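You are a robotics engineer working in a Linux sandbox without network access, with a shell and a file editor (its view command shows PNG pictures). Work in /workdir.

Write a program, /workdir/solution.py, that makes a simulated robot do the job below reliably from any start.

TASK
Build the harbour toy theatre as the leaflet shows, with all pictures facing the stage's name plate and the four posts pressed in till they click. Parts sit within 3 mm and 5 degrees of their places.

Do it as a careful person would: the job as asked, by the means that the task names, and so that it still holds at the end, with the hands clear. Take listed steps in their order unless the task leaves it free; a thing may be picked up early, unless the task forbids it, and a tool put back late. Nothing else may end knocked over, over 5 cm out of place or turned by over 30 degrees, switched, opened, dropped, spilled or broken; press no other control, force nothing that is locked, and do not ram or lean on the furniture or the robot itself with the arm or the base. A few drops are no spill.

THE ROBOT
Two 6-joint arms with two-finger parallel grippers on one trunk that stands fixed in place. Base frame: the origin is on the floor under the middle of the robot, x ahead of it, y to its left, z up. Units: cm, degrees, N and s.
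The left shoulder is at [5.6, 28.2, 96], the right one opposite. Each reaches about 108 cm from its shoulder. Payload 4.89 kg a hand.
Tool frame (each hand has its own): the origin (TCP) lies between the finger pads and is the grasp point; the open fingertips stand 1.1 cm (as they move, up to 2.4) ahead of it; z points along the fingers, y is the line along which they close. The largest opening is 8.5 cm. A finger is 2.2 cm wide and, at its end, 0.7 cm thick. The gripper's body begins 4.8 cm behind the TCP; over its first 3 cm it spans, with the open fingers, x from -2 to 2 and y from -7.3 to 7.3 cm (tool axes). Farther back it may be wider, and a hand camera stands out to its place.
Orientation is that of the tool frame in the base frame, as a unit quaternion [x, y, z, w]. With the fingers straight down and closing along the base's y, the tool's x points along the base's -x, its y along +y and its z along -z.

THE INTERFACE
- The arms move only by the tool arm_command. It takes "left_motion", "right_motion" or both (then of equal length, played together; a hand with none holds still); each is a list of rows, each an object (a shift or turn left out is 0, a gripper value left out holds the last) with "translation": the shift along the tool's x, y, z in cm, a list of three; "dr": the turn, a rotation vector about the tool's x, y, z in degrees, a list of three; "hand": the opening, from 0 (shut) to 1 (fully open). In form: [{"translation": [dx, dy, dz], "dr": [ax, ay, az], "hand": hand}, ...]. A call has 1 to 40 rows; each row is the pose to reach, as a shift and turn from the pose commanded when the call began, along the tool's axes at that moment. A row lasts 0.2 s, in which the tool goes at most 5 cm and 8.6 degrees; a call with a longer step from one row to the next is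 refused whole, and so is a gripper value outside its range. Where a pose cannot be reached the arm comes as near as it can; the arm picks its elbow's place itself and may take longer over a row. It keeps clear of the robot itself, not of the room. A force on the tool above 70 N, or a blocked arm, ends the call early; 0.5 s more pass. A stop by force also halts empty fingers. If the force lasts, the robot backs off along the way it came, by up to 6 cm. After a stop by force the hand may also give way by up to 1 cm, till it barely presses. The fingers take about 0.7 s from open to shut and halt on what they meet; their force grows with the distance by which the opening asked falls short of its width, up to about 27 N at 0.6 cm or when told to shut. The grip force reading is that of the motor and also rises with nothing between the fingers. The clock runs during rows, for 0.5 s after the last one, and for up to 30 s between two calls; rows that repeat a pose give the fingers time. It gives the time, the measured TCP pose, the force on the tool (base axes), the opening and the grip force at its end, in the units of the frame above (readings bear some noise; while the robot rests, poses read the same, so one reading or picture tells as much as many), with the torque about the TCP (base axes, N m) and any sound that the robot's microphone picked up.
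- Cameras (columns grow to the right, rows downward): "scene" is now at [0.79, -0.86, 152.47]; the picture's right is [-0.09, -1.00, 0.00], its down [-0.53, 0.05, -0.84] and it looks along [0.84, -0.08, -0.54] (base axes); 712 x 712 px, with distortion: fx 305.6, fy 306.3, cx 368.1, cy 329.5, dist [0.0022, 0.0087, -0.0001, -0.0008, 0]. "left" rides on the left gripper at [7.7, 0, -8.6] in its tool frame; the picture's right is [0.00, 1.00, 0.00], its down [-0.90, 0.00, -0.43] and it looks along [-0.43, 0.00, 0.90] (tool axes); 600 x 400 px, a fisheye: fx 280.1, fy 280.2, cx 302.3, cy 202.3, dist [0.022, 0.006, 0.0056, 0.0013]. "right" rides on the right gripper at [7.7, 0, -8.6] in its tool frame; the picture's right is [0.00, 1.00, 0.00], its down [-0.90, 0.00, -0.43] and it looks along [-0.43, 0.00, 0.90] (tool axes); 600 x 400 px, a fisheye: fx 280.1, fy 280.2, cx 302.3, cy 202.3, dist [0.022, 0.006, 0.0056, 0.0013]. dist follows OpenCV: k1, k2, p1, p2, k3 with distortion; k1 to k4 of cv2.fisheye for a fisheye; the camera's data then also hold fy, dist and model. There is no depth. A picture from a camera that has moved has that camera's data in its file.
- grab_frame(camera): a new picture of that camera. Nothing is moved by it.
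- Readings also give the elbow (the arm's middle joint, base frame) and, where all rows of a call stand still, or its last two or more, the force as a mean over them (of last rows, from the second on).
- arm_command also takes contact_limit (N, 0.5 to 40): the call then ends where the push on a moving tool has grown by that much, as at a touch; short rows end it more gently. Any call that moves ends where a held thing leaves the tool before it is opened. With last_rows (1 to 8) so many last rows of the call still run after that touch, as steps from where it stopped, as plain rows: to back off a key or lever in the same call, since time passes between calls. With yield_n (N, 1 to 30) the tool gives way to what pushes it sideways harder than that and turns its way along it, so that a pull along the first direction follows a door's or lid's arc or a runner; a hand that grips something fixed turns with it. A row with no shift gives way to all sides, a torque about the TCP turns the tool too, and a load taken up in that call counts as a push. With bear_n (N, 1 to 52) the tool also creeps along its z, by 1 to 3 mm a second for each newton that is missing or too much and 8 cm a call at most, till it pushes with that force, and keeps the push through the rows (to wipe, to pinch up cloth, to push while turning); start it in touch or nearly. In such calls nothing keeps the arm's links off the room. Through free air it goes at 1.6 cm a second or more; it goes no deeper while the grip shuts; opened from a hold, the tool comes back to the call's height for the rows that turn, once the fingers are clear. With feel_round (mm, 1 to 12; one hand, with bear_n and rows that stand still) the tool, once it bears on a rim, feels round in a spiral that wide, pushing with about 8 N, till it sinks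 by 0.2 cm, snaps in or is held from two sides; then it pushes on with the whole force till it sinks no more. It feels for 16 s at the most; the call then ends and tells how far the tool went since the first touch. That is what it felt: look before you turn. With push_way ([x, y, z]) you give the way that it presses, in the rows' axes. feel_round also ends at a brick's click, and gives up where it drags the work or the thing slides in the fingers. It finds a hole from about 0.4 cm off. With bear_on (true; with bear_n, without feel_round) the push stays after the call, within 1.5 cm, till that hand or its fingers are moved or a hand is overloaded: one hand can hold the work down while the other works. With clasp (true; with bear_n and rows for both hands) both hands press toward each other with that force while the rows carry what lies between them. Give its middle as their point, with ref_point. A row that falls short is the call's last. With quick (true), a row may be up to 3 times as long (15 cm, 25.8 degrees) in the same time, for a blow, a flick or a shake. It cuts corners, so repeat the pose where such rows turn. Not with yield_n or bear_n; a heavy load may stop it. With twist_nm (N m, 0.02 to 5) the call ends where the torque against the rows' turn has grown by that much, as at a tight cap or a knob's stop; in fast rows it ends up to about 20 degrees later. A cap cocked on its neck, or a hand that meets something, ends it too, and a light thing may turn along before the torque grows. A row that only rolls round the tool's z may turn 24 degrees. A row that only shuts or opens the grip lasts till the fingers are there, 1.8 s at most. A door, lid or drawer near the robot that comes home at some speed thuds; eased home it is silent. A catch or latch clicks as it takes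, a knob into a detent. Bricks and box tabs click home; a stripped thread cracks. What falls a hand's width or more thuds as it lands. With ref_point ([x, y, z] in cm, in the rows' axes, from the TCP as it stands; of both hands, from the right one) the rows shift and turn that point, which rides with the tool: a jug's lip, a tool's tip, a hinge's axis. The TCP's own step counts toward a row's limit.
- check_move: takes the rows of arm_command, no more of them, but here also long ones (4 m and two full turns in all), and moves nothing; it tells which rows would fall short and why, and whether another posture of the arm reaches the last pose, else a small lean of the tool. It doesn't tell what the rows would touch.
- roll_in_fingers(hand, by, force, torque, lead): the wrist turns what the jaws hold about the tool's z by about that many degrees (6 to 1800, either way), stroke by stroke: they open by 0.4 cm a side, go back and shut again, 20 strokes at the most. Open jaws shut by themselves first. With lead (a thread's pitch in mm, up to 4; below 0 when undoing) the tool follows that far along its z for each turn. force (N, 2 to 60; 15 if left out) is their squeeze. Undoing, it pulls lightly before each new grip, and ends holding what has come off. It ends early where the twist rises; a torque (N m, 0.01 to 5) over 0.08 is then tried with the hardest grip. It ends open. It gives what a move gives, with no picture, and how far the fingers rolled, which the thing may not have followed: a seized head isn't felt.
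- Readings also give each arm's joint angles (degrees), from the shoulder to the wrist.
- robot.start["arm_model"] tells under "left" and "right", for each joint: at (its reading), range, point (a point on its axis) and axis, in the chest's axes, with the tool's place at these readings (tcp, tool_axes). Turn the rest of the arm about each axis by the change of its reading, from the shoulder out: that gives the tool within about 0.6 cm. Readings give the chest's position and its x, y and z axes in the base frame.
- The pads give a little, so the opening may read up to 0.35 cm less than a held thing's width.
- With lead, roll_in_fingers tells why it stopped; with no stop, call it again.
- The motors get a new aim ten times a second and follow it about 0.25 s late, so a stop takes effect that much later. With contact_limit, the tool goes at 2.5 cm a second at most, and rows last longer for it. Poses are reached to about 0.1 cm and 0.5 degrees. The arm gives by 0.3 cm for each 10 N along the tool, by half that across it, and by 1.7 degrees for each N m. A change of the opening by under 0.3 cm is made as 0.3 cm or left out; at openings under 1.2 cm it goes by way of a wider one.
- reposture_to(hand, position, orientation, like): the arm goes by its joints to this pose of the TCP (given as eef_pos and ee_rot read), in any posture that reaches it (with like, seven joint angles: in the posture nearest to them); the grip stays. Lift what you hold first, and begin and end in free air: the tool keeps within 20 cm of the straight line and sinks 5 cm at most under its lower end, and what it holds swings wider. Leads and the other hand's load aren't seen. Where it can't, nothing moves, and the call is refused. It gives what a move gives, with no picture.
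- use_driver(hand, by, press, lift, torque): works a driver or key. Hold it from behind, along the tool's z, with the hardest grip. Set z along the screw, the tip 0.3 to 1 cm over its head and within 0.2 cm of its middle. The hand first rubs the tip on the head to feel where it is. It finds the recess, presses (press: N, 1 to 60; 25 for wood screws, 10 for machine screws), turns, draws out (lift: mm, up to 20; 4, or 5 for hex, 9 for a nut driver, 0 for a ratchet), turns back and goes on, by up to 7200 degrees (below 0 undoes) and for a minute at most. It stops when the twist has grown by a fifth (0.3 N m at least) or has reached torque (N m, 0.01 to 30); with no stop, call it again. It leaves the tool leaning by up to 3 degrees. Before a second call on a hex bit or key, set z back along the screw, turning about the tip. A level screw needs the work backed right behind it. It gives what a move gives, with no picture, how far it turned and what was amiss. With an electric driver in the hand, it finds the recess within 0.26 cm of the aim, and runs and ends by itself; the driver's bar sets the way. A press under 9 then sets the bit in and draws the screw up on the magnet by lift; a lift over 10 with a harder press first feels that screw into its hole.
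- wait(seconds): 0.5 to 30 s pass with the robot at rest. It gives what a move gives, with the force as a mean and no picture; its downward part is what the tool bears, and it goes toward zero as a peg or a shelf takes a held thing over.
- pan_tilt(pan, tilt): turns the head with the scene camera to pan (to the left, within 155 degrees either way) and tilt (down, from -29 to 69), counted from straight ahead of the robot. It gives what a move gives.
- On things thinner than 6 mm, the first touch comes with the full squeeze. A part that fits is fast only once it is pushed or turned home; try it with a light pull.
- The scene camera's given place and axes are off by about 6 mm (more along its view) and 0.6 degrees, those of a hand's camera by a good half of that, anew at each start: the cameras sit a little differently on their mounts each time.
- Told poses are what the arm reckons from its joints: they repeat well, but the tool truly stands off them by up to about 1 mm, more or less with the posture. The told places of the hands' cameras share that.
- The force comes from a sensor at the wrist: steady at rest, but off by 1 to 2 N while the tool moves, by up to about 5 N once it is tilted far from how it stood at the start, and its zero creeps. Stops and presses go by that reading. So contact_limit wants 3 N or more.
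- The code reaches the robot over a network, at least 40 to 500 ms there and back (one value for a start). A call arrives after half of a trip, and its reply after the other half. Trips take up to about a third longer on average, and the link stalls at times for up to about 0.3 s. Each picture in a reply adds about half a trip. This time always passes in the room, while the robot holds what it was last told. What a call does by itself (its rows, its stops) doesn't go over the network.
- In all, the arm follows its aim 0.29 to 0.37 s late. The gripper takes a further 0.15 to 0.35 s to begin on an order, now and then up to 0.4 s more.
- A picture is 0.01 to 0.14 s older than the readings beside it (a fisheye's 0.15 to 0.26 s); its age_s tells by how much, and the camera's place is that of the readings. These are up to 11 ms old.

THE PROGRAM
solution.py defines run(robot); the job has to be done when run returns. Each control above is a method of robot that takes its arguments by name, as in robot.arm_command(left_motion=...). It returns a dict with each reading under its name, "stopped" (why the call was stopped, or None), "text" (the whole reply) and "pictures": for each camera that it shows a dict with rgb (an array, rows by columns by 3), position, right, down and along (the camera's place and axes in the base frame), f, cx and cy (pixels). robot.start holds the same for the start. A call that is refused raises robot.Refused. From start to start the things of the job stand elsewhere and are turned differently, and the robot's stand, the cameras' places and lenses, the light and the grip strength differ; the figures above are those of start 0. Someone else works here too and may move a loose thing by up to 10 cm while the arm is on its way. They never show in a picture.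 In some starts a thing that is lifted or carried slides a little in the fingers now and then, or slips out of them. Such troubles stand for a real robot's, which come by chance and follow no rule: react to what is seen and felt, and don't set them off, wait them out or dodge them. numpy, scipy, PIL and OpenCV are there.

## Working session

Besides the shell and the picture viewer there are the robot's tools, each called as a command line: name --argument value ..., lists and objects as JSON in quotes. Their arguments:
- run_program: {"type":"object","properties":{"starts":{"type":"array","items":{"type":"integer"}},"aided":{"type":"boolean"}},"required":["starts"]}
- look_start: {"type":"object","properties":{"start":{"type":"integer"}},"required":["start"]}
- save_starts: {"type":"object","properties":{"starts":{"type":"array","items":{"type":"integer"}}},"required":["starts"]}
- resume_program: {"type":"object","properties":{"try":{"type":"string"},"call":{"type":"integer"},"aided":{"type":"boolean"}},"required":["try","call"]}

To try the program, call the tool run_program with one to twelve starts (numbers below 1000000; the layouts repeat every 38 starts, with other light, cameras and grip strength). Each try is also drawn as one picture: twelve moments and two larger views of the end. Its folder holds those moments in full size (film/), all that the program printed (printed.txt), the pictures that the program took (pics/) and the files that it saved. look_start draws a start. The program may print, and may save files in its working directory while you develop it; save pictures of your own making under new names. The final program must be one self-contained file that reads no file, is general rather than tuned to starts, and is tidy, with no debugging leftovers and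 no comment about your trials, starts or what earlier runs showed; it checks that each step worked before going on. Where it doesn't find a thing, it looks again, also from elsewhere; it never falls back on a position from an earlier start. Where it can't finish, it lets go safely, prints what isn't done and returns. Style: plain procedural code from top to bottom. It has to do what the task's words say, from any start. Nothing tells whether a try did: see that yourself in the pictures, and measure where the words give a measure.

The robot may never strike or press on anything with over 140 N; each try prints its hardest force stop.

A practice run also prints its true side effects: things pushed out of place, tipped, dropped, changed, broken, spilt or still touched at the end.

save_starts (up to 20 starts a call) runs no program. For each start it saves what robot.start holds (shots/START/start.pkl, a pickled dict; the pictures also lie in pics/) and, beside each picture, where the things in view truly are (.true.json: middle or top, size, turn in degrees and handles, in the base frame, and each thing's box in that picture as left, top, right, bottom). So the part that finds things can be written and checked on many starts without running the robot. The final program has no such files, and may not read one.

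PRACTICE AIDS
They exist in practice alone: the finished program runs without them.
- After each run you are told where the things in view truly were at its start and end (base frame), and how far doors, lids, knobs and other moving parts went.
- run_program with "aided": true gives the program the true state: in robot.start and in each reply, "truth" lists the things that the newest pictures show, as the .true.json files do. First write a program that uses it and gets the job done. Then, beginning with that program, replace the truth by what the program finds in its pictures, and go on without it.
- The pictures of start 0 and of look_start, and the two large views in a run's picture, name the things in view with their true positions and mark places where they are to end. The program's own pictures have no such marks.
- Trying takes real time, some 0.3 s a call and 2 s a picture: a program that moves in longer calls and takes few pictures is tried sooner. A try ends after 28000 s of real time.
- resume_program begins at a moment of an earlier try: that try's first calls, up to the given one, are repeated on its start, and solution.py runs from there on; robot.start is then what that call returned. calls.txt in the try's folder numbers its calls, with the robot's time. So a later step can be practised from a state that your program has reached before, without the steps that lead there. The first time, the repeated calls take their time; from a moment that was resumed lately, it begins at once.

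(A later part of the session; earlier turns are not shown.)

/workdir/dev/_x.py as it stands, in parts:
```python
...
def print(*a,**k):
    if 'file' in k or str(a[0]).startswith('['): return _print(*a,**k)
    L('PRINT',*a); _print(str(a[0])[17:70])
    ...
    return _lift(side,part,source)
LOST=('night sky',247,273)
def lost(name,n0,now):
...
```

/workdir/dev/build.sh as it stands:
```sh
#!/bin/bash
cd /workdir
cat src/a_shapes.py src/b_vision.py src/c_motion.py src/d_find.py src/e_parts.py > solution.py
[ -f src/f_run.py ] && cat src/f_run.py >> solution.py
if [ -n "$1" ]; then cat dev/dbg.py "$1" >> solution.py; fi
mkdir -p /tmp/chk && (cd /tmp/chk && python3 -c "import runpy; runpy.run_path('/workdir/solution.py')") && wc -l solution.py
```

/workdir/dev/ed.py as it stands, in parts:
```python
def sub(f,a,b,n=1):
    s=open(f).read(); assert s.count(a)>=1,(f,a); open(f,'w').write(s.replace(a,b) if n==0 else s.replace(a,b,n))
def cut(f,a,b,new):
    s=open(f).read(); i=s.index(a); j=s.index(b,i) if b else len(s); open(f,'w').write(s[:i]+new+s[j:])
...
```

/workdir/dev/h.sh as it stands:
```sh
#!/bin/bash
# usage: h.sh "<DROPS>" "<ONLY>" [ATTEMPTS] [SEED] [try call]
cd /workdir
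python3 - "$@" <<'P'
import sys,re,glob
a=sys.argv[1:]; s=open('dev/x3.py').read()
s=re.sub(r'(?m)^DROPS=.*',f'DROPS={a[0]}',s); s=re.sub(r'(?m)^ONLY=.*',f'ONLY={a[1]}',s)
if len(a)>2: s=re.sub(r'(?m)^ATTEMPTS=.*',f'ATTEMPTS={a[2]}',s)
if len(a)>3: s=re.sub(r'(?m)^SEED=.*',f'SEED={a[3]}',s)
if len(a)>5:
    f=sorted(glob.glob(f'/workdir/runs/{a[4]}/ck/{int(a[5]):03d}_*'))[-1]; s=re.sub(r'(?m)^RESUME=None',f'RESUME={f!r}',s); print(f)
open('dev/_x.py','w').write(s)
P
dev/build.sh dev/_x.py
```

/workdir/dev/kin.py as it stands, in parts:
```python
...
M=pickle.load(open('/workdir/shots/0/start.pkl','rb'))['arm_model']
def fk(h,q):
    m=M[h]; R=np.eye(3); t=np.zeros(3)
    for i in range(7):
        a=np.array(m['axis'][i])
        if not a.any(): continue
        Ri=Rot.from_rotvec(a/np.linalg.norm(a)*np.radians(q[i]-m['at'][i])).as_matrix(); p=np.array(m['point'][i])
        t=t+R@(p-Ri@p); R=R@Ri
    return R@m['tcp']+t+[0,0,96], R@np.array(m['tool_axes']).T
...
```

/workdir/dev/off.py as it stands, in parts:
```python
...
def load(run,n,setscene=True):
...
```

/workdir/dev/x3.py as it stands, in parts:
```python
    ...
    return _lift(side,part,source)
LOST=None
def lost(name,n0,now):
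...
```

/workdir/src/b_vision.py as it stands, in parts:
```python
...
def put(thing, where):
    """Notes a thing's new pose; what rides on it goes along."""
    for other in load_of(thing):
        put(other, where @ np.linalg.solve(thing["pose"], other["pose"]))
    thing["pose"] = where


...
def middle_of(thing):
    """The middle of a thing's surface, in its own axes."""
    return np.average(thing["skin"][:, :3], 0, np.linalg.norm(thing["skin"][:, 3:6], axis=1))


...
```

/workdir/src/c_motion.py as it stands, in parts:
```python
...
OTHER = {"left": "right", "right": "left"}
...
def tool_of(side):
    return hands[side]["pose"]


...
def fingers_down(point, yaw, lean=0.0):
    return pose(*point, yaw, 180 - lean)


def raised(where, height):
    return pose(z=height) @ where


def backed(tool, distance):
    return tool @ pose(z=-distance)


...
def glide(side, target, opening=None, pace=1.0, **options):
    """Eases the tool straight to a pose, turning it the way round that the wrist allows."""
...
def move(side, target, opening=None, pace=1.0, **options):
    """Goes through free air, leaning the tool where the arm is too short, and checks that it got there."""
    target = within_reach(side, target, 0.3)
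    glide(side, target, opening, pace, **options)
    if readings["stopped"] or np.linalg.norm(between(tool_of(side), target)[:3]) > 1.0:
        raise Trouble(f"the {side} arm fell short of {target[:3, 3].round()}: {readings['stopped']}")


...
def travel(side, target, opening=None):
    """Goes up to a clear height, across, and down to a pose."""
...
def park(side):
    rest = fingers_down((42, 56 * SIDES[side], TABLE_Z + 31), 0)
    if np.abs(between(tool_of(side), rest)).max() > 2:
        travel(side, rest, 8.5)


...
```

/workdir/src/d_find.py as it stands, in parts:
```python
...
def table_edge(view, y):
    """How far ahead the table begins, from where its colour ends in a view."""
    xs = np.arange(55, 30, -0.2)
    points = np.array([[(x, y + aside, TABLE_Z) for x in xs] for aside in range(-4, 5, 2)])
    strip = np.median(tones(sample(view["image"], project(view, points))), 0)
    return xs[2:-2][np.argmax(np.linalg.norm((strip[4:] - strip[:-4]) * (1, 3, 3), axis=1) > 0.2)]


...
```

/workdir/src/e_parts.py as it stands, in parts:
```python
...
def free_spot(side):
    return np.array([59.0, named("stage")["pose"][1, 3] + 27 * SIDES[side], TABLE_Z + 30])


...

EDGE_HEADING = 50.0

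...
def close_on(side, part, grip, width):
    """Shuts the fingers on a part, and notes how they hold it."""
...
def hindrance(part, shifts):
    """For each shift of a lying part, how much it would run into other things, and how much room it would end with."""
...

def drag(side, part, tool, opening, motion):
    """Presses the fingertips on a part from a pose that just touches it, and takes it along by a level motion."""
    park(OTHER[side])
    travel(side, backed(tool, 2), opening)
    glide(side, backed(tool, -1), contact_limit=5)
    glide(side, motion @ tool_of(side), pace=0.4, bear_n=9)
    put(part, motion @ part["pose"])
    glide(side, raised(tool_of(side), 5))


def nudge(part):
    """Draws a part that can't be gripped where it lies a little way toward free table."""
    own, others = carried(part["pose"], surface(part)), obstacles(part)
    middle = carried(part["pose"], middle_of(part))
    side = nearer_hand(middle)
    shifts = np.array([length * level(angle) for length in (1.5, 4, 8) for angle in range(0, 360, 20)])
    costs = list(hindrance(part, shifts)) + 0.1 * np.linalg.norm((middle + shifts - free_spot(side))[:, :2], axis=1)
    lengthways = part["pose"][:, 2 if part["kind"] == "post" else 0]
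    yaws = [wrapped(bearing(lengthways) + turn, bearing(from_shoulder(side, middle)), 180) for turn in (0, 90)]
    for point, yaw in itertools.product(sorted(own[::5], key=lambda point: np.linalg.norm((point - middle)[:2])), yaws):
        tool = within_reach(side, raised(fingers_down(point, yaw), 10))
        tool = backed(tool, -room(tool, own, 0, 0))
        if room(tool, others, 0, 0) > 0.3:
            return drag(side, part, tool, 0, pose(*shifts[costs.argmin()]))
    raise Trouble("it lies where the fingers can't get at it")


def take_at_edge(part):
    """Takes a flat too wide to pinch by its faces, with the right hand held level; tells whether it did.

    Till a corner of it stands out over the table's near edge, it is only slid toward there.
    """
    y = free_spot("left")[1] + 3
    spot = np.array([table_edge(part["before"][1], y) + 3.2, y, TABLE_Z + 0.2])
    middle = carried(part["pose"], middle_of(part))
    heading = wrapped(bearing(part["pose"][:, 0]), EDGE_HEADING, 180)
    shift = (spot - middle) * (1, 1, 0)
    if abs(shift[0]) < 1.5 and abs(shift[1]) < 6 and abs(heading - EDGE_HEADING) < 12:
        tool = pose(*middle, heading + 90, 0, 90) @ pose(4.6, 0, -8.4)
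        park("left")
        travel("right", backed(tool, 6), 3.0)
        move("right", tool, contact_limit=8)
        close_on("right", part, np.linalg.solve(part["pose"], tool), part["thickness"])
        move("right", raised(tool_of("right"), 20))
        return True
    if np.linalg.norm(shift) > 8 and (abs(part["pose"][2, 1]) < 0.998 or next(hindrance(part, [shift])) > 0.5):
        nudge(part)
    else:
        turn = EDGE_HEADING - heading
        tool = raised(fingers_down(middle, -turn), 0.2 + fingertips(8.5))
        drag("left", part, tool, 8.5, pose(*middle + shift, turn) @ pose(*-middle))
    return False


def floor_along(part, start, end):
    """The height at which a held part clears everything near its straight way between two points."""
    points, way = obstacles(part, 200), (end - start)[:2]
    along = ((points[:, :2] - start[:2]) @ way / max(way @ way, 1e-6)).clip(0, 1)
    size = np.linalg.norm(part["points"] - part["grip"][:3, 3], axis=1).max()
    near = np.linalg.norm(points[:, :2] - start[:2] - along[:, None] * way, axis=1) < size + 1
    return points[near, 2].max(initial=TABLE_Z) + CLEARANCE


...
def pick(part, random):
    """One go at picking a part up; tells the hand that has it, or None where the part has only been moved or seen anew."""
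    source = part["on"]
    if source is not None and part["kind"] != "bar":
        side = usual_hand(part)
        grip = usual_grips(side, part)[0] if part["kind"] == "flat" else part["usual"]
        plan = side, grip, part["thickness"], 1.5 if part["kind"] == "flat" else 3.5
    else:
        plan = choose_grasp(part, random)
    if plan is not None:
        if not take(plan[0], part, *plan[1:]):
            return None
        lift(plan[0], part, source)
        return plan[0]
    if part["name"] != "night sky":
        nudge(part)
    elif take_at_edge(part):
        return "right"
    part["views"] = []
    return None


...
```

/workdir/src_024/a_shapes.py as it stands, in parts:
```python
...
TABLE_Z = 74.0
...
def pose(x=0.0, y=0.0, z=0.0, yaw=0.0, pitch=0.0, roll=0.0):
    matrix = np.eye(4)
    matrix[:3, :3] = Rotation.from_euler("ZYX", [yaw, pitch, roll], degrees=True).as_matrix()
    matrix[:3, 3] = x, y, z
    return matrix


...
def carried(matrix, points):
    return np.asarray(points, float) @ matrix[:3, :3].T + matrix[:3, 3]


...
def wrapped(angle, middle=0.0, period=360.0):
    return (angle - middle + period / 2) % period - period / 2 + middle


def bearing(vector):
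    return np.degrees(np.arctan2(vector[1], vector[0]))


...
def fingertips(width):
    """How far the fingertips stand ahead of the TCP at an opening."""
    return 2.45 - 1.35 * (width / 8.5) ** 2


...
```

```bash
cd /workdir && cut -c1-260 runs/029_start85/log.txt | grep -v "^\[...\] \(align\|search\)" | head -90; tail -30 runs/029_start85/calls.txt | cut -c1-200
```

```text
[273] CHECKPOINT 6_install time 682.7 cpu 1
[273] refit ('REFIT', 'stage', 0.67, [247])
[273] refit ('REFIT', 'holder', 0.87, [247])
[273] spot_part ('SPOT', 'night sky', True, ([94.2 , 28.28, 82.34]), ([-82.58,  -0.07,  -0.14]), None)
[273] PRINT Trouble with the night sky: lost.
[273] BEGIN let_go
[274] TRUTHMOVE blue side rail [86.9, -35.5, 74.8] -89.0 0 by 9.2
[274] TRUTHMOVE red theatre post [76.5, -30.5, 83.7] -90.0 0 by 6.0
[274] TRUTHMOVE red theatre post [76.5, -36.5, 83.7] -90.0 0 by 6.0
[274] TRUTHMOVE red theatre post [76.5, -42.5, 83.7] -90.0 0 by 6.0
[274] arm_command l {} [42.03, 56.03, 104.91] F [-0.25, -0.13, -0.62] w 8.51    t 689.7
[274] END let_go
[275] arm_command l {} [69.19, 14.59, 105.81] F [-0.6, 0.05, -0.17] w 8.51    t 694.6
[277] refit ('REFIT', 'stage', 0.65, [276])
[277] refit ('REFIT', 'holder', 0.83, [276])
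[277] guess_poses ('GUESS', 'night sky', [247, 248, 276, 277], ([0.48, 0.47, 0.46, 0.45]), ([50.99, 23.1 , 74.29]), ([-89.09,   0.03,  91.22]), ([50.7, 23.0, 74.2], -90.0, 90, 'ERR', 0.32))
[278] arm_command l {} [57.41, 32.11, 97.5] F [-0.88, -0.4, -0.07] w 8.51    t 704.4
[280] arm_command l {} [44.91, 25.54, 97.18] F [-0.05, -0.23, 0.24] w 8.51    t 707.8
[282] arm_command l {} [49.06, 12.08, 97.49] F [-0.15, 0.48, -0.7] w 8.51    t 711.2
[283] refit ('REFIT', 'night sky', 0.19, [279, 281, 283])
[283] refit ('REFIT', 'night sky', 0.77, [279, 281, 283])
[283] refit ('REFIT', 'night sky', 0.78, [279, 281, 283])
[283] refit ('REFIT', 'night sky', 0.49, [279, 281, 283])
[283] refit ('REFIT', 'night sky', 0.44, [279, 281, 283])
[283] refit ('REFIT', 'night sky', 0.35, [279, 281, 283])
[283] refit ('REFIT', 'night sky', 0.6, [279, 281, 283])
[283] refit ('REFIT', 'night sky', 0.03, [279, 281, 283])
[283] refit ('REFIT', 'night sky', 0.17, [279, 281, 283])
[283] refit ('REFIT', 'night sky', 0.77, [279, 281, 283])
[283] refit ('REFIT', 'night sky', 0.03, [279, 281, 283])
[283] refit ('REFIT', 'night sky', 0.77, [279, 281, 283])
[283] refit ('REFIT', 'night sky', 0.05, [279, 281, 283])
[283] best_fit ('FOUND', 'night sky', [279, 281, 283], 1.24, ([0.46]), ([50.57, 22.93, 74.34]), ([90.08,  0.29, 90.37]), ([50.7, 23.0, 74.2], -90.0, 90, 'ERR', 0.21))
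[283] choose_grasp ('GRASP', 'night sky', None)
[283] BEGIN take_at_edge
[284] arm_command l {} [50.61, 23.0, 96.91] F [-0.44, -0.09, -0.58] w 8.51    t 725.2
[285] arm_command l {} [50.64, 22.9, 77.56] F [-0.3, 0.01, -0.11] w 8.51    t 728.2
[286] arm_command l {'contact_limit': 5} [50.68, 22.9, 75.49] F [-0.1, 0.2, 0.2] w 8.51 stopped in row 3 (left hand): the force on the tool changed by as much as w   t 730.3
[287] TRUTHMOVE night sky flat [47.9, 26.1, 74.2] -122.0 90 by 4.2
[287] arm_command l {'bear_n': 9} [47.84, 26.4, 75.43] F [2.18, -1.4, 9.4] w 8.61    t 735.8
[288] arm_command l {} [47.74, 26.39, 80.07] F [-0.55, 0.13, -0.42] w 8.51    t 737.8
[288] END take_at_edge
[289] arm_command l {} [47.78, 26.4, 97.01] F [-0.41, -0.08, -0.22] w 8.51    t 740.5
[290] arm_command l {} [69.06, 14.56, 105.76] F [-0.47, -0.04, -0.56] w 8.51    t 743.8
[292] refit ('REFIT', 'stage', 0.64, [291])
[292] refit ('REFIT', 'holder', 0.85, [291])
[292] guess_poses ('GUESS', 'night sky', [247, 248, 291, 292], ([0.39, 0.39, 0.39, 0.38]), ([48.17, 26.12, 74.67]), ([58.1 , -3.93, 89.46]), ([47.8, 26.1, 74.2], -122.0, 90, 'ERR', 0.6))
[293] arm_command l {} [54.37, 35.31, 97.96] F [-0.4, -0.37, -0.11] w 8.51    t 753.5
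[295] arm_command l {} [42.02, 28.51, 97.53] F [0.09, -0.38, 0.33] w 8.51    t 757.0
[297] arm_command l {} [46.78, 15.05, 97.83] F [0.06, 0.37, -1.07] w 8.51    t 760.3
[298] refit ('REFIT', 'night sky', 0.27, [294, 296, 298])
[298] refit ('REFIT', 'night sky', 0.79, [294, 296, 298])
[298] refit ('REFIT', 'night sky', 0.79, [294, 296, 298])
[298] refit ('REFIT', 'night sky', 0.49, [294, 296, 298])
[298] refit ('REFIT', 'night sky', 0.59, [294, 296, 298])
[298] refit ('REFIT', 'night sky', 0.65, [294, 296, 298])
[298] refit ('REFIT', 'night sky', 0.61, [294, 296, 298])
[298] refit ('REFIT', 'night sky', 0.59, [294, 296, 298])
[298] refit ('REFIT', 'night sky', 0.49, [294, 296, 298])
[298] refit ('REFIT', 'night sky', 0.8, [294, 296, 298])
[298] refit ('REFIT', 'night sky', 0.05, [294, 296, 298])
[298] refit ('REFIT', 'night sky', 0.8, [294, 296, 298])
[298] refit ('REFIT', 'night sky', 0.04, [294, 296, 298])
[298] best_fit ('FOUND', 'night sky', [294, 296, 298], 1.17, ([0.37]), ([47.7 , 26.05, 74.34]), ([-121.55,   -0.56,   89.7 ]), ([47.8, 26.1, 74.2], -122.0, 90, 'ERR', 0.18))
[298] choose_grasp ('GRASP', 'night sky', None)
[298] BEGIN take_at_edge
[299] arm_command l {} [41.97, 55.97, 105.04] F [-0.39, 0.04, -0.32] w 8.51    t 773.8
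[300] arm_command r {} [36.16, 16.21, 97.06] F [0.57, 1.36, 5.95] w 3.04    t 780.3
[301] arm_command r {} [36.15, 16.31, 75.92] F [0.8, 1.2, 6.2] w 3.04  right hand out of reach, approached as far as the arm can: row 8 (row 8: joint 4 at its end (1 is at the shoulder); short by 1.1 cm and 0.0 degrees)  t 782.9
[301] PRINT Trouble with the night sky: the right arm fell short of [36. 16. 74.]: None.
[301] BEGIN let_go
[302] arm_command r {} [36.13, 16.3, 75.89] F [0.71, 1.37, 6.16] w 4.03    t 785.0
[303] arm_command r {} [36.01, 16.21, 75.88] F [0.9, 1.3, 6.1] w 4.03  right hand out of reach, approached as far as the arm can: row 1 (row 1: joint 4 at its end (1 is at the shoulder); short by 0.9 cm and 0.0 degrees)  t 786.0
[304] arm_command r {} [36.17, 16.19, 97.01] F [0.58, 1.31, 5.68] w 4.03    t 789.1
[305] arm_command r {} [42.41, -55.93, 104.98] F [-0.31, 0.1, 0.73] w 8.51    t 795.6
[305] END let_go
[306] arm_command l {} [68.97, 14.53, 105.8] F [-0.4, 0.05, -0.41] w 8.51    t 800.6
[308] refit ('REFIT', 'stage', 0.64, [307])
[308] refit ('REFIT', 'holder', 0.86, [307])
[308] guess_poses ('GUESS', 'night sky', [247, 248, 307, 308], ([0.39, 0.39, 0.39, 0.38]), ([48.11, 26.08, 74.51]), ([-122.86,    3.21,   89.88]), ([47.8, 26.1, 74.2], -122.0, 90, 'ERR', 0.44))
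[309] arm_command l {} [54.19, 35.25, 97.69] F [-0.35, -0.53, 0.07] w 8.51    t 810.4
[311] arm_command l {} [41.88, 28.47, 97.42] F [0.28, -0.2, -0.03] w 8.51    t 813.7
[313] arm_command l {} [46.52, 15.04, 97.59] F [0.03, 0.29, -0.67] w 8.51    t 817.1
[314] refit ('REFIT', 'night sky', 0.28, [310, 312, 314])
[314] refit ('REFIT', 'night sky', 0.78, [310, 312, 314])
[314] refit ('REFIT', 'night sky', 0.78, [310, 312, 314])
[314] refit ('REFIT', 'night sky', 0.53, [310, 312, 314])
[314] refit ('REFIT', 'night sky', 0.37, [310, 312, 314])
[314] refit ('REFIT', 'night sky', 0.38, [310, 312, 314])
[314] refit ('REFIT', 'night sky', 0.4, [310, 312, 314])
292 744.6 s grab_frame
293 753.5 s arm_command
294 753.9 s grab_frame
295 757.0 s arm_command
296 757.3 s grab_frame
297 760.3 s arm_command
298 760.6 s grab_frame
299 773.8 s arm_command
300 780.3 s arm_command
301 782.9 s arm_command
302 785.0 s arm_command
303 786.0 s arm_command
304 789.1 s arm_command
305 795.6 s arm_command
306 800.6 s arm_command
307 800.9 s grab_frame
308 801.4 s grab_frame
309 810.4 s arm_command
310 810.7 s grab_frame
311 813.7 s arm_command
312 814.1 s grab_frame
313 817.1 s arm_command
314 817.5 s grab_frame
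315 831.0 s arm_command
316 837.5 s arm_command
317 840.0 s arm_command
318 842.2 s arm_command
319 843.3 s arm_command
320 846.4 s arm_command
321 852.9 s arm_command
```

View /workdir/runs/029_start85/film.png

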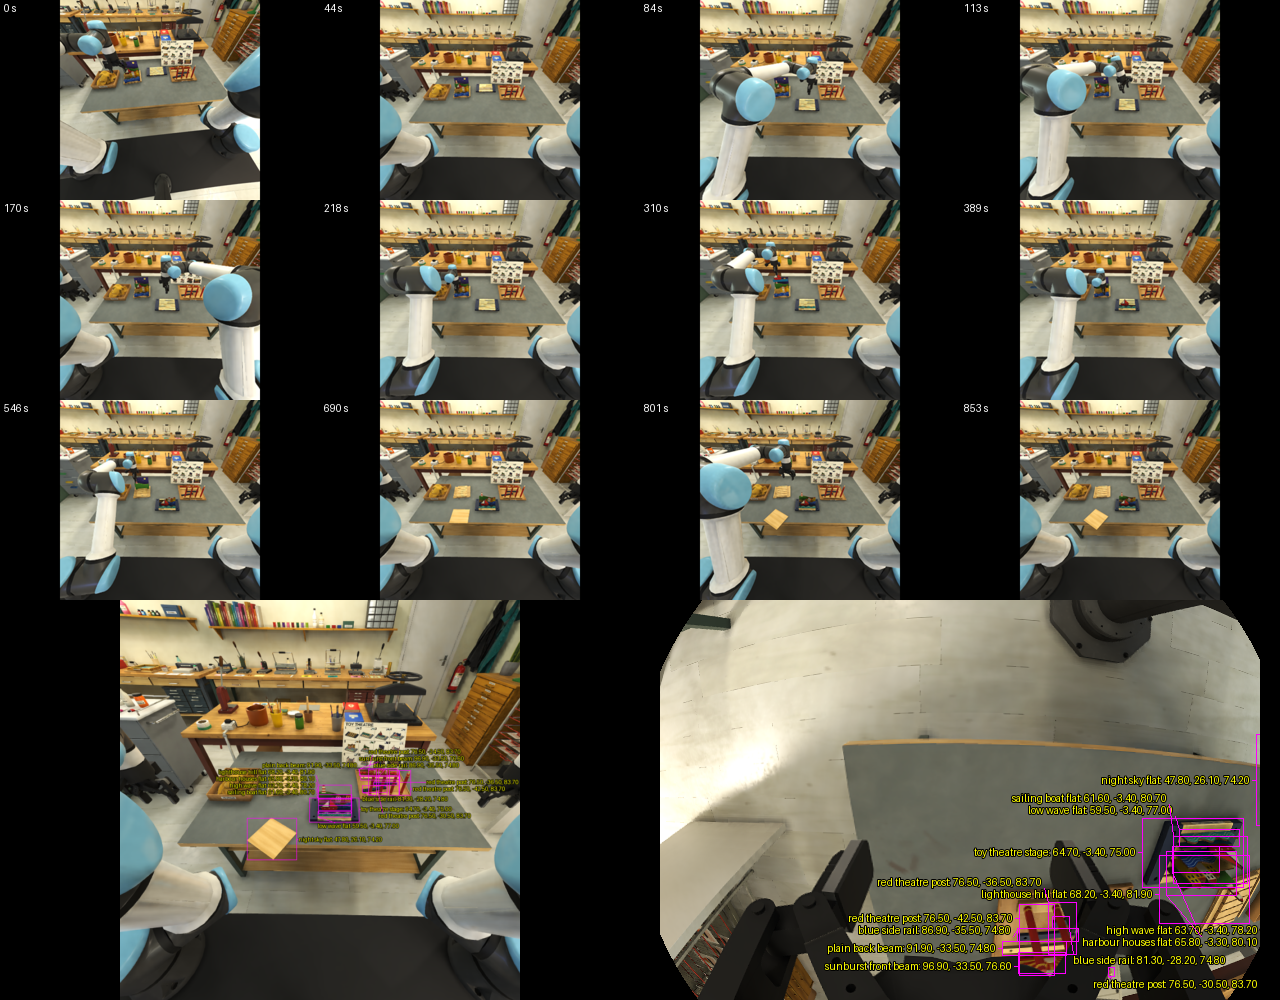

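```bash
cd /workdir && python3 - <<'P'
import pickle,glob
S=pickle.load(open(glob.glob('shots/*/start.pkl')[0],'rb'))
m=S['arm_model']['right']
print(type(m), m.keys() if hasattr(m,'keys') else '')
for j in (m['joints'] if 'joints' in m else m): print(j)
P
ls runs/029_start85 runs/029_start85/film; ls dev
```

```text
<class 'dict'> dict_keys(['at', 'range', 'point', 'axis', 'slides', 'tcp', 'tool_axes'])
at
range
point
axis
slides
tcp
tool_axes
runs/029_start85:
calls.txt
ck
film
film.png
log.txt
pics
printed.txt
solution.py
v

runs/029_start85/film:
00_0s.png
01_44s.png
02_84s.png
03_113s.png
04_170s.png
05_218s.png
06_310s.png
07_389s.png
08_546s.png
09_690s.png
10_801s.png
11_853s.png
_x.py
a.png
b.png
build.sh
cal1.pkl
cal16.pkl
cam.py
core.py
dbg.py
ed.py
fit0.py
h.sh
h8.py
kin.py
lean.py
lens16.pkl
lib0.py
m0.png
m1.png
m2.py
m3.py
m_stage.py
o.png
o_harbour.pkl
o_high.pkl
o_lighthouse.pkl
o_low.pkl
o_night.pkl
o_sailing.pkl
off.py
rep.py
res.sh
s.sh
sheet.py
sum.sh
t1.py
t10.py
t11.py
t12.py
t13.py
t14.py
t15.py
t16.py
t17.py
t18.py
t19.py
t2.py
t20.py
t21.py
t22.py
t23.py
t24.py
t3.py
t4.py
t5.py
t6.py
t7.py
t8.py
t9.py
tex.pkl
x1.py
x2.py
x3.py
x4.py
```

```bash
cd /workdir && python3 - <<'P'
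import pickle,glob
S=pickle.load(open(glob.glob('shots/*/start.pkl')[0],'rb'))
m=S['arm_model']['right']
for k,v in m.items(): print(k,v)
P
cat dev/kin.py
```

```text
at [-47.85, -13.17, 0.0, 121.23, 108.13, 90.06, -47.93]
range [[-170.0, 170.0], [-95.0, 112.0], [0.0, 0.0], [2.0, 164.0], [-66.0, 273.0], [-170.0, 170.0], [-175.0, 175.0]]
point [[6.0, -42.0, 0.0], [16.23, -32.74, 0.0], [16.23, -32.74, 0.0], [0.02, -34.35, 41.38], [25.03, -61.98, 29.23], [34.44, -53.46, 29.23], [41.15, -60.89, 19.24]]
axis [[0.0, 0.0, 1.0], [0.7414, 0.671, 0.0], [0.0, 0.0, 0.0], [0.7414, 0.671, 0.0], [-0.7414, -0.671, 0.0], [-0.671, 0.7414, -0.0012], [0.0, -0.0016, -1.0]]
slides [False, False, False, False, False, False, False]
tcp [41.15, -60.91, 5.04]
tool_axes [[-1.0, -0.0013, 0.0], [-0.0013, 1.0, -0.0016], [0.0, -0.0016, -1.0]]
import numpy as np, pickle
from scipy.spatial.transform import Rotation as Rot
from scipy.optimize import least_squares
M=pickle.load(open('/workdir/shots/0/start.pkl','rb'))['arm_model']
def fk(h,q):
    m=M[h]; R=np.eye(3); t=np.zeros(3)
    for i in range(7):
        a=np.array(m['axis'][i])
        if not a.any(): continue
        Ri=Rot.from_rotvec(a/np.linalg.norm(a)*np.radians(q[i]-m['at'][i])).as_matrix(); p=np.array(m['point'][i])
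        t=t+R@(p-Ri@p); R=R@Ri
    return R@m['tcp']+t+[0,0,96], R@np.array(m['tool_axes']).T
def down(yaw,pitch=0,roll=0):
    return Rot.from_euler('z',yaw,degrees=True)*Rot.from_euler('x',roll,degrees=True)*Rot.from_euler('y',180-pitch,degrees=True)
def spare(h,p,R):
    """81.7 minus the shoulder-to-wrist1 distance"""
    s=1 if h=='left' else -1
    z=R[:,2]; w=np.array(p)-24.2*z-[6,42*s,96]
    r=np.hypot(w[0],w[1]); a=np.arctan2(w[1],w[0])+s*np.arcsin(13.4/r)
    u=np.array([np.cos(a),np.sin(a),0]); n=np.array([-u[1],u[0],0])
    ax=np.cross(z,n); ax/=np.linalg.norm(ax)
    v=w+s*13.4*n-10*ax
    return 81.7-np.linalg.norm(v)
if __name__=='__main__':
    for h,q in (('right',[21.3,63,0,2,65.3,90,47.6]),('left',[-0.3,46.4,0,45.1,91.3,90,105.8])):
        p,R=fk(h,q); print(p,spare(h,p,R))
    import json
    for s in range(38):
        T={t['name']:t for t in json.load(open(f'/workdir/shots/{s}/pics/000_scene.true.json'))['things']}
        out=[]
        for name,zz,off in (('night sky flat',90.5,0),('night sky flat',90.5,-5),('lighthouse hill flat',86,-3),('sailing boat flat',84,-3),('sunburst front beam',77.5,0),('plain back beam',77.2,0)):
            t=T[name]; y=t['yaw']%180-180; e=np.array([np.cos(np.radians(y)),np.sin(np.radians(y)),0]); p=np.array(t['centre'])+off*e; p[2]=zz
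            h='right' if 'beam' in name else 'left'
            for lean in np.arange(0,30,1):
                if spare(h,p+[0,0,2],down(y+90,lean).as_matrix())>0.5: break
            out.append(int(lean))
        print(s,out)
```

```bash
cd /workdir && cat > /tmp/ik.py <<'P'
import sys; sys.path.insert(0,'dev')
from kin import *
import runpy
G=runpy.run_path('/workdir/src/a_shapes.py'); pose=G['pose']
def ik(h,T,q):
    def f(x):
        qq=np.r_[x[:2],0,x[2:]]; p,R=fk(h,qq); return np.r_[p-T[:3,3],Rot.from_matrix(R.T@T[:3,:3]).as_rotvec(degrees=True)/3]
    r=least_squares(f,np.delete(q,2)); return np.r_[r.x[:2],0,r.x[2:]],np.linalg.norm(r.fun)
def path(h,T0,T1,q):
    from scipy.spatial.transform import Slerp
    s=Slerp([0,1],Rot.from_matrix([T0[:3,:3],T1[:3,:3]]))
    for u in np.linspace(0,1,15):
        T=np.eye(4); T[:3,:3]=s(u).as_matrix(); T[:3,3]=T0[:3,3]*(1-u)+T1[:3,3]*u
        q,e=ik(h,T,q)
    return q,e
if __name__=='__main__':
  np.set_printoptions(suppress=True,precision=1)
  q0=np.array(M['right']['at']); P=pose(42,-56,105,0,180); q0,_=ik('right',P,q0)
  for x in (46.7,47.7,54):
   for y in (26,):
    for heading in (30,40,50,58,70):
      for pitch in (0,):
        tool=pose(x,y,74.2,heading+90,0,90)@pose(4.6,0,-8.4)
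        b=tool@pose(z=-6); up=pose(z=23)@b
        q,e=path('right',P,up,q0); q2,e2=path('right',up,b,q); q3,e3=path('right',b,tool,q2)
        print(x,y,heading,q,q2,q3,round(e2,2),b[:3,3])
P
python3 /tmp/ik.py
```

```text
46.7 26 30 [ 69.9  52.    0.  101.2 243.2 129.9  90. ] [ 69.9  81.4   0.   85.1 256.5 129.9  90. ] [ 66.   82.9   0.   78.  250.9 126.   90. ] 0.0 [31.9 22.8 74.2]
46.7 26 40 [ 63.7  48.8   0.  111.1 249.8 113.6  90. ] [ 63.7  80.2   0.   94.5 264.7 113.6  90. ] [ 60.9  81.2   0.   86.4 257.6 110.9  90. ] 0.0 [32.7 20.3 74.2]
46.7 26 50 [ 55.3  46.8   0.  118.3 255.1  95.3  90. ] [ 55.3  80.    0.  101.2 271.2  95.3  90. ] [ 54.6  80.4   0.   92.3 262.7  94.6  90. ] 0.0 [33.9 17.9 74.2]
46.7 26 58 [ 47.5  46.    0.  121.8 257.8  79.5  90. ] [ 47.5  80.1   0.  104.3 274.4  79.5  90. ] [ 48.9  80.1   0.   95.2 265.3  80.9  90. ] 0.0 [35.2 16.2 74.2]
46.7 26 70 [ 35.9  45.8   0.  122.7 258.5  55.9  90. ] [ 35.9  80.2   0.  105.1 275.3  55.9  90. ] [ 40.3  80.1   0.   96.2 266.3  60.3  90. ] 0.0 [37.5 14.  74.2]
47.7 26 30 [ 68.9  52.    0.  101.  243.  128.9  90. ] [ 68.9  81.5   0.   84.9 256.3 128.9  90. ] [ 65.   83.    0.   77.7 250.6 125.   90. ] 0.0 [32.9 22.8 74.2]
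47.7 26 40 [ 62.5  48.9   0.  110.7 249.6 112.5  90. ] [ 62.5  80.2   0.   94.2 264.5 112.5  90. ] [ 59.9  81.3   0.   86.  257.3 109.9  90. ] 0.0 [33.7 20.3 74.2]
47.7 26 50 [ 54.2  46.9   0.  117.8 254.7  94.1  90. ] [ 54.2  80.    0.  100.7 270.7  94.1  90. ] [ 53.6  80.5   0.   91.7 262.2  93.6  90. ] 0.0 [34.9 17.9 74.2]
47.7 26 58 [ 46.4  46.1   0.  121.1 257.3  78.4  90. ] [ 46.4  80.1   0.  103.7 273.8  78.4  90. ] [ 48.   80.2   0.   94.5 264.7  80.   90. ] 0.0 [36.2 16.2 74.2]
47.7 26 70 [ 35.   46.    0.  121.7 257.7  55.   90. ] [ 35.   80.1   0.  104.2 274.3  55.   90. ] [ 39.4  80.1   0.   95.3 265.4  59.4  90. ] 0.0 [38.5 14.  74.2]
54 26 30 [ 62.5  52.7   0.   99.  241.7 122.5  90. ] [ 62.5  81.9   0.   82.9 254.7 122.5  90. ] [ 59.3  83.8   0.   74.5 248.2 119.3  90. ] 0.0 [39.2 22.8 74.2]
54 26 40 [ 55.9  49.7   0.  107.9 247.7 105.9  90. ] [ 55.9  80.5   0.   91.6 262.  105.9  90. ] [ 54.1  82.    0.   82.3 254.3 104.1  90. ] 0.0 [40.  20.3 74.2]
54 26 50 [ 47.6  48.    0.  113.8 251.8  87.6  90. ] [ 47.6  80.    0.   97.1 267.1  87.6  90. ] [ 47.9  81.1   0.   87.3 258.4  87.9  90. ] 0.0 [41.2 17.9 74.2]
54 26 58 [ 40.4  47.4   0.  116.1 253.5  72.4  90. ] [ 40.4  80.    0.   99.2 269.2  72.4  90. ] [ 42.5  80.8   0.   89.3 260.1  74.5  90. ] 0.0 [42.5 16.2 74.2]
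54 26 70 [ 30.3  47.7   0.  115.  252.7  50.3  90. ] [ 30.3  80.    0.   98.2 268.2  50.3  90. ] [ 34.8  80.8   0.   88.9 259.7  54.8  90. ] 0.0 [44.8 14.  74.2]
```

```bash
cd /workdir && cat dev/ed.py && python3 - <<'P'
exec(open('dev/ed.py').read())
sub(Ep,"EDGE_HEADING = 50.0","EDGE_HEADING = 40.0")
sub(Ep,"abs(heading - EDGE_HEADING) < 12","abs(heading - EDGE_HEADING) < 11")
sub(Ep,'travel("right", backed(tool, 6), 3.0)','travel("right", backed(tool, 5), 3.0)')
P
sed -i "s/^LOST=None/LOST=('night sky',247,273)/" dev/x3.py && dev/h.sh "{}" "[6]" 3 0 028_start85 243 && sed -i "s/^LOST=('night sky',247,273)/LOST=None/" dev/x3.py
```

```text
def sub(f,a,b,n=1):
    s=open(f).read(); assert s.count(a)>=1,(f,a); open(f,'w').write(s.replace(a,b) if n==0 else s.replace(a,b,n))
def cut(f,a,b,new):
    s=open(f).read(); i=s.index(a); j=s.index(b,i) if b else len(s); open(f,'w').write(s[:i]+new+s[j:])
A,B,C,D,Ep,F='src/a_shapes.py','src/b_vision.py','src/c_motion.py','src/d_find.py','src/e_parts.py','src/f_run.py'
/workdir/runs/028_start85/ck/243_6_install.pkl
1961 solution.py
```

resume_program --try "028_start85" --call 273 --aided true

```text
start 85: the program ran to its end; ended at 1350 s after 215 calls; force stops 0; side effects: none; picture: runs/030_start85/film.png
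truly, at the start (base frame, cm): toy theatre stage middle [93.2, -2.1, 75.0], turned -89.0 degrees; low wave flat middle [80.6, 26.6, 76.8], turned -83.0 degrees; sailing boat flat middle [87.6, 27.5, 80.5], turned -83.0 degrees; high wave flat middle [77.1, 26.2, 78.0], turned -83.0 degrees; harbour houses flat middle [84.1, 27.1, 79.9], turned -83.0 degrees; lighthouse hill flat middle [91.0, 28.0, 81.7], turned -83.0 degrees; night sky flat middle [94.5, 28.4, 82.4], turned -83.0 degrees; blue side rail middle [81.3, -28.2, 74.8], turned -77.0 degrees; blue side rail middle [86.9, -35.5, 74.8], turned -89.0 degrees; plain back beam middle [91.9, -33.5, 74.8], turned -90.0 degrees; sunburst front beam middle [96.9, -33.5, 76.6], turned -90.0 degrees; red theatre post middle [76.5, -24.5, 83.7], turned -90.0 degrees; red theatre post middle [76.5, -30.5, 83.7], turned -90.0 degrees; red theatre post middle [76.5, -36.5, 83.7], turned -90.0 degrees; red theatre post middle [76.5, -42.5, 83.7], turned -90.0 degrees; scenery holder middle [85.8, 27.3, 74.9], turned -83.0 degrees
truly, at the end (base frame, cm): toy theatre stage middle [64.7, -3.4, 75.0], turned -90.0 degrees; low wave flat middle [59.5, -3.4, 77.0], turned -90.0 degrees; sailing boat flat middle [61.6, -3.4, 80.7], turned -90.0 degrees; high wave flat middle [63.7, -3.4, 78.2], turned -90.0 degrees; harbour houses flat middle [65.8, -3.3, 80.1], turned -90.0 degrees; lighthouse hill flat middle [68.2, -3.4, 81.9], turned -90.0 degrees; night sky flat middle [47.4, 26.5, 74.2], turned -129.0 degrees; blue side rail middle [81.3, -28.2, 74.8], turned -77.0 degrees; blue side rail middle [86.9, -35.5, 74.8], turned -89.0 degrees; plain back beam middle [91.9, -33.5, 74.8], turned -90.0 degrees; sunburst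 front beam middle [96.9, -33.5, 76.6], turned -90.0 degrees; red theatre post middle [76.5, -24.5, 83.7], turned -90.0 degrees; red theatre post middle [76.5, -30.5, 83.7], turned -90.0 degrees; red theatre post middle [76.5, -36.5, 83.7], turned -90.0 degrees; red theatre post middle [76.5, -42.5, 83.7], turned -90.0 degrees
night sky: lost.
night sky: it can't be gripped.
night sky: the right arm fell short of [35. 19. 74.]:
[484] GAVE UP the night sky can't be set in its place
[488] DONE
```

```bash
cd /workdir && cut -c1-260 runs/030_start85/log.txt | grep -v "^\[...\] \(align\|search\|refit\)" | grep -v "arm_command l {} .* w 8.51    t" | head -70
```

```text
[273] CHECKPOINT 6_install time 682.7 cpu 1
[273] spot_part ('SPOT', 'night sky', True, ([94.2 , 28.28, 82.34]), ([-82.58,  -0.07,  -0.14]), None)
[273] PRINT Trouble with the night sky: lost.
[273] BEGIN let_go
[274] TRUTHMOVE blue side rail [86.9, -35.5, 74.8] -89.0 0 by 9.2
[274] TRUTHMOVE red theatre post [76.5, -30.5, 83.7] -90.0 0 by 6.0
[274] TRUTHMOVE red theatre post [76.5, -36.5, 83.7] -90.0 0 by 6.0
[274] TRUTHMOVE red theatre post [76.5, -42.5, 83.7] -90.0 0 by 6.0
[274] END let_go
[277] guess_poses ('GUESS', 'night sky', [247, 248, 276, 277], ([0.48, 0.47, 0.45, 0.45]), ([50.93, 22.87, 74.37]), ([-89.43,   0.36,  92.2 ]), ([50.7, 23.0, 74.2], -90.0, 90, 'ERR', 0.32))
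[283] best_fit ('FOUND', 'night sky', [279, 281, 283], 1.22, ([0.46]), ([50.57, 22.92, 74.34]), ([90.08,  0.32, 90.36]), ([50.7, 23.0, 74.2], -90.0, 90, 'ERR', 0.21))
[283] choose_grasp ('GRASP', 'night sky', None)
[283] BEGIN take_at_edge
[286] arm_command l {'contact_limit': 5} [50.66, 22.94, 75.49] F [0.3, -0.4, 0.8] w 8.51 stopped in row 3 (left hand): the force on the tool changed by as much as w   t 730.2
[287] TRUTHMOVE night sky flat [47.9, 25.7, 74.2] -121.0 90 by 3.9
[287] arm_command l {'bear_n': 9} [47.91, 26.42, 75.49] F [1.52, -2.72, 8.12] w 8.58    t 736.8
[288] END take_at_edge
[292] guess_poses ('GUESS', 'night sky', [247, 248, 291, 292], ([0.4 , 0.39, 0.39, 0.39]), ([48.06, 25.45, 74.55]), ([-121.31,    3.11,   89.9 ]), ([47.8, 25.7, 74.2], -121.0, 90, 'ERR', 0.5))
[298] best_fit ('FOUND', 'night sky', [294, 296, 298], 1.15, ([0.38]), ([47.66, 25.66, 74.3 ]), ([-121.34,   -0.54,   89.71]), ([47.8, 25.7, 74.2], -121.0, 90, 'ERR', 0.18))
[298] choose_grasp ('GRASP', 'night sky', None)
[298] BEGIN take_at_edge
[301] arm_command l {'contact_limit': 5} [47.55, 25.67, 75.51] F [0.1, 0.6, 0.5] w 8.51 stopped in row 3 (left hand): the force on the tool changed by as much as w   t 778.8
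[302] arm_command l {'bear_n': 9} [47.92, 26.44, 75.46] F [0.4, -2.81, 8.89] w 8.58    t 782.1
[303] END take_at_edge
[307] guess_poses ('GUESS', 'night sky', [247, 248, 306, 307], ([0.39, 0.39, 0.39, 0.39]), ([47.84, 26.01, 74.34]), ([-121.97,    1.74,   89.75]), ([47.5, 26.0, 74.2], -122.0, 90, 'ERR', 0.37))
[313] best_fit ('FOUND', 'night sky', [309, 311, 313], 1.15, ([0.37]), ([47.4 , 25.93, 74.31]), ([-122.34,   -0.61,   89.78]), ([47.5, 26.0, 74.2], -122.0, 90, 'ERR', 0.16))
[313] choose_grasp ('GRASP', 'night sky', None)
[313] BEGIN take_at_edge
[316] arm_command l {'contact_limit': 5} [47.33, 25.89, 75.49] F [-0.6, -0.1, 0.6] w 8.51 stopped in row 3 (left hand): the force on the tool changed by as much as w   t 824.1
[317] arm_command l {'bear_n': 9} [47.87, 26.49, 75.49] F [0.69, -2.93, 9.24] w 8.58    t 827.5
[318] END take_at_edge
[322] guess_poses ('GUESS', 'night sky', [247, 248, 321, 322], ([0.38, 0.37, 0.37, 0.37]), ([46.89, 26.2 , 75.03]), ([-32.8 ,   1.21,  96.13]), ([47.3, 26.3, 74.2], -123.0, 90, 'ERR', 0.93))
[328] best_fit ('FOUND', 'night sky', [324, 326, 328], 1.14, ([0.36]), ([47.17, 26.2 , 74.3 ]), ([-123.29,   -0.6 ,   89.74]), ([47.3, 26.3, 74.2], -123.0, 90, 'ERR', 0.19))
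[328] choose_grasp ('GRASP', 'night sky', None)
[328] BEGIN take_at_edge
[331] arm_command l {'contact_limit': 5} [47.12, 26.12, 75.51] F [0.3, -0.5, 1.3] w 8.51 stopped in row 3 (left hand): the force on the tool changed by as much as w   t 870.1
[332] arm_command l {'bear_n': 9} [47.79, 26.43, 75.47] F [-0.65, -2.82, 9.79] w 8.58    t 873.5
[333] END take_at_edge
[337] guess_poses ('GUESS', 'night sky', [247, 248, 336, 337], ([0.37, 0.37, 0.37, 0.37]), ([47.15, 26.41, 74.85]), ([-126.4,    5.7,   89.9]), ([47.2, 26.4, 74.2], -124.0, 90, 'ERR', 0.65))
[343] best_fit ('FOUND', 'night sky', [339, 341, 343], 1.14, ([0.36]), ([47.1 , 26.27, 74.29]), ([-123.57,   -0.68,   89.69]), ([47.2, 26.4, 74.2], -124.0, 90, 'ERR', 0.18))
[343] choose_grasp ('GRASP', 'night sky', None)
[343] BEGIN take_at_edge
[346] arm_command l {'contact_limit': 5} [47.02, 26.22, 75.5] F [0.1, 0.4, 0.7] w 8.51 stopped in row 2 (left hand): the force on the tool changed by as much as w   t 916.0
[347] arm_command l {'bear_n': 9} [47.78, 26.42, 75.46] F [-1.34, -2.1, 9.45] w 8.58    t 919.1
[348] END take_at_edge
[352] guess_poses ('GUESS', 'night sky', [247, 248, 351, 352], ([0.38, 0.37, 0.37, 0.37]), ([47.35, 26.31, 74.71]), ([-128.26,    4.85,   89.79]), ([47.3, 26.4, 74.2], -125.0, 90, 'ERR', 0.52))
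[358] best_fit ('FOUND', 'night sky', [354, 356, 358], 1.13, ([0.36]), ([47.16, 26.32, 74.32]), ([-124.4 ,   -0.65,   89.68]), ([47.3, 26.4, 74.2], -125.0, 90, 'ERR', 0.2))
[358] choose_grasp ('GRASP', 'night sky', None)
[358] BEGIN take_at_edge
[361] arm_command l {'contact_limit': 5} [47.14, 26.31, 75.49] F [0.3, -0.2, 1.5] w 8.51 stopped in row 3 (left hand): the force on the tool changed by as much as w   t 961.5
[362] arm_command l {'bear_n': 9} [47.82, 26.46, 75.46] F [-0.61, -0.99, 9.71] w 8.58    t 964.6
[363] END take_at_edge
[367] guess_poses ('GUESS', 'night sky', [247, 248, 366, 367], ([0.38, 0.37, 0.37, 0.37]), ([47.31, 26.6 , 74.39]), ([-130.69,    1.95,   90.64]), ([47.2, 26.5, 74.2], -125.0, 90, 'ERR', 0.24))
[373] best_fit ('FOUND', 'night sky', [369, 371, 373], 1.14, ([0.36]), ([47.09, 26.37, 74.33]), ([-124.68,   -0.63,   89.68]), ([47.2, 26.5, 74.2], -125.0, 90, 'ERR', 0.21))
[373] choose_grasp ('GRASP', 'night sky', None)
[373] BEGIN take_at_edge
[376] arm_command l {'contact_limit': 5} [47.02, 26.34, 75.5] F [-0.1, 0.8, 2.3] w 8.51 stopped in row 2 (left hand): the force on the tool changed by as much as w   t 1006.9
[377] arm_command l {'bear_n': 9} [47.79, 26.57, 75.48] F [-1.22, -1.59, 8.91] w 8.58    t 1010.0
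[378] END take_at_edge
[382] guess_poses ('GUESS', 'night sky', [247, 248, 381, 382], ([0.38, 0.38, 0.37, 0.37]), ([47.44, 26.4 , 74.47]), ([-125.8 ,    2.46,   90.36]), ([47.2, 26.5, 74.2], -125.0, 90, 'ERR', 0.38))
[388] best_fit ('FOUND', 'night sky', [384, 386, 388], 1.14, ([0.36]), ([47.13, 26.37, 74.3 ]), ([55.21,  0.53, 90.37]), ([47.2, 26.5, 74.2], -125.0, 90, 'ERR', 0.18))
[388] choose_grasp ('GRASP', 'night sky', None)
[388] BEGIN take_at_edge
[391] arm_command l {'contact_limit': 5} [47.23, 26.32, 75.5] F [-0.3, 0.1, 0.8] w 8.51 stopped in row 2 (left hand): the force on the tool changed by as much as w   t 1052.6
[392] arm_command l {'bear_n': 9} [47.84, 26.49, 75.48] F [-0.58, -1.32, 8.93] w 8.58    t 1055.7
[393] END take_at_edge
[393] PRINT Trouble with the night sky: it can't be gripped.
[393] BEGIN let_go
[397] END let_go
[400] guess_poses ('GUESS', 'night sky', [247, 248, 399, 400], ([0.37, 0.37, 0.37, 0.37]), ([47.25, 26.55, 74.3 ]), ([-130.5 ,    0.73,   91.45]), ([47.2, 26.5, 74.2], -125.0, 90, 'ERR', 0.13))
```

```bash
cd /workdir && cut -c1-330 runs/030_start85/log.txt | grep -v "^\[...\] \(align\|search\|refit\)" | grep -v "arm_command l {} .* w 8.51    t" | tail -22
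```

```text
[460] guess_poses ('GUESS', 'night sky', [247, 248, 459, 460], ([0.38, 0.38, 0.38, 0.37]), ([47.18, 26.4 , 74.76]), ([-131.01,    3.82,   91.51]), ([47.3, 26.5, 74.2], -127.0, 90, 'ERR', 0.58))
[466] best_fit ('FOUND', 'night sky', [462, 464, 466], 1.13, ([0.37]), ([47.2 , 26.42, 74.28]), ([-126.59,   -0.63,   89.85]), ([47.3, 26.5, 74.2], -127.0, 90, 'ERR', 0.15))
[466] choose_grasp ('GRASP', 'night sky', None)
[466] BEGIN take_at_edge
[469] arm_command l {'contact_limit': 5} [47.15, 26.43, 75.5] F [-0.5, 0.7, 2.0] w 8.51 stopped in row 3 (left hand): the force on the tool changed by as much as w   t 1288.4
[470] arm_command l {'bear_n': 9} [47.84, 26.52, 75.51] F [-0.31, -0.79, 8.47] w 8.58    t 1291.3
[471] END take_at_edge
[475] guess_poses ('GUESS', 'night sky', [247, 248, 474, 475], ([0.38, 0.38, 0.38, 0.37]), ([47.38, 26.59, 74.63]), ([-131.7 ,    4.07,   90.07]), ([47.4, 26.5, 74.2], -129.0, 90, 'ERR', 0.44))
[481] best_fit ('FOUND', 'night sky', [477, 479, 481], 1.13, ([0.37]), ([47.35, 26.42, 74.26]), ([-129.03,   -0.56,   89.87]), ([47.4, 26.5, 74.2], -129.0, 90, 'ERR', 0.11))
[481] choose_grasp ('GRASP', 'night sky', None)
[481] BEGIN take_at_edge
[483] arm_command r {} [35.19, 18.92, 96.99] F [0.44, 0.5, 6.07] w 3.04    t 1336.5
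[484] arm_command r {} [35.27, 18.89, 93.11] F [0.6, 0.9, 5.9] w 3.04  right hand out of reach, approached as far as the arm can: row 3 (row 3: the arm would meet the robot's body; short by 1.8 cm and 0.0 degrees)  t 1338.1
[484] PRINT Trouble with the night sky: the right arm fell short of [35. 19. 74.]: None.
[484] GAVE UP the night sky can't be set in its place
[484] BEGIN let_go
[485] arm_command r {} [35.27, 18.89, 93.13] F [0.5, 0.75, 5.86] w 4.03    t 1340.3
[486] arm_command r {} [35.27, 18.89, 93.13] F [0.3, 0.7, 5.8] w 4.03  right hand out of reach, approached as far as the arm can: row 1 (row 1: the arm would meet the robot's body; short by 1.0 cm and 0.0 degrees)  t 1341.4
[487] arm_command r {} [35.19, 18.93, 96.94] F [0.49, 0.65, 5.46] w 4.03    t 1343.3
[488] arm_command r {} [42.09, -56.03, 104.96] F [-0.31, -0.28, 0.39] w 8.51    t 1350.0
[488] END let_go
[488] DONE
```

```bash
cd /workdir && python3 - <<'P'
exec(open('dev/ed.py').read())
sub(Ep,"EDGE_HEADING = 40.0","EDGE_HEADING = 69.0")
cut(Ep,"def drag(","def nudge(",'''def drag(side, part, tool, opening, motions):
    """Presses the fingertips on a part from a pose that just touches it, and takes it along by level motions."""
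    park(OTHER[side])
    travel(side, backed(tool, 2), opening)
    glide(side, backed(tool, -1), contact_limit=5)
    touch = tool_of(side)
    for motion in motions:
        glide(side, motion @ touch, pace=0.4, bear_n=9)
    put(part, motions[-1] @ part["pose"])
    glide(side, raised(tool_of(side), 5))


''')
sub(Ep,"return drag(side, part, tool, 0, pose(*shifts[costs.argmin()]))","return drag(side, part, tool, 0, [pose(*shifts[costs.argmin()])])")
cut(Ep,"def take_at_edge(","def floor_along(",'''def take_at_edge(part):
    """Takes a flat too wide to pinch by its faces, with the left hand held level; tells whether it did.

    Till a corner of it stands out over the table's near edge, it is only slid there; it turns best while it slides.
    """
    y = free_spot("left")[1] + 6
    spot = np.array([table_edge(part["before"][1], y) + 3, y, TABLE_Z + 0.2])
    middle = carried(part["pose"], middle_of(part))
    shift = (spot - middle) * (1, 1, 0)
    turn = wrapped(EDGE_HEADING - bearing(part["pose"][:, 0]), 0, 180)
    if abs(shift[0]) < 1.2 and abs(shift[1]) < 5 and abs(turn) < 9:
        tool = pose(*middle, EDGE_HEADING - turn + 90, 0, 90) @ pose(6, 0, -8.4)
        park("right")
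        travel("left", backed(tool, 5), 3.0)
        move("left", tool, contact_limit=8)
        close_on("left", part, np.linalg.solve(part["pose"], tool), part["thickness"])
        move("left", raised(tool_of("left"), 20))
        return True
    if np.linalg.norm(shift) > 8 and (abs(part["pose"][2, 1]) < 0.998 or next(hindrance(part, [shift])) > 0.5):
        nudge(part)
    else:
        stops = (pose(*spot + (5, 0, 0), 0.6 * turn), pose(*spot, turn))
        tool = raised(fingers_down(middle, -turn), 0.2 + fingertips(8.5))
        drag("left", part, tool, 8.5, [stop @ pose(*-middle[:2], -spot[2]) for stop in stops])
    return False


''')
sub(Ep,'''    elif take_at_edge(part):
        return "right"''','''    elif take_at_edge(part):
        return "left"''')
P
sed -i "s/^LOST=None/LOST=('night sky',247,273)/" dev/x3.py && dev/h.sh "{}" "[6]" 3 0 028_start85 243 && sed -i "s/^LOST=('night sky',247,273)/LOST=None/" dev/x3.py
```

```text
/workdir/runs/028_start85/ck/243_6_install.pkl
1963 solution.py
```

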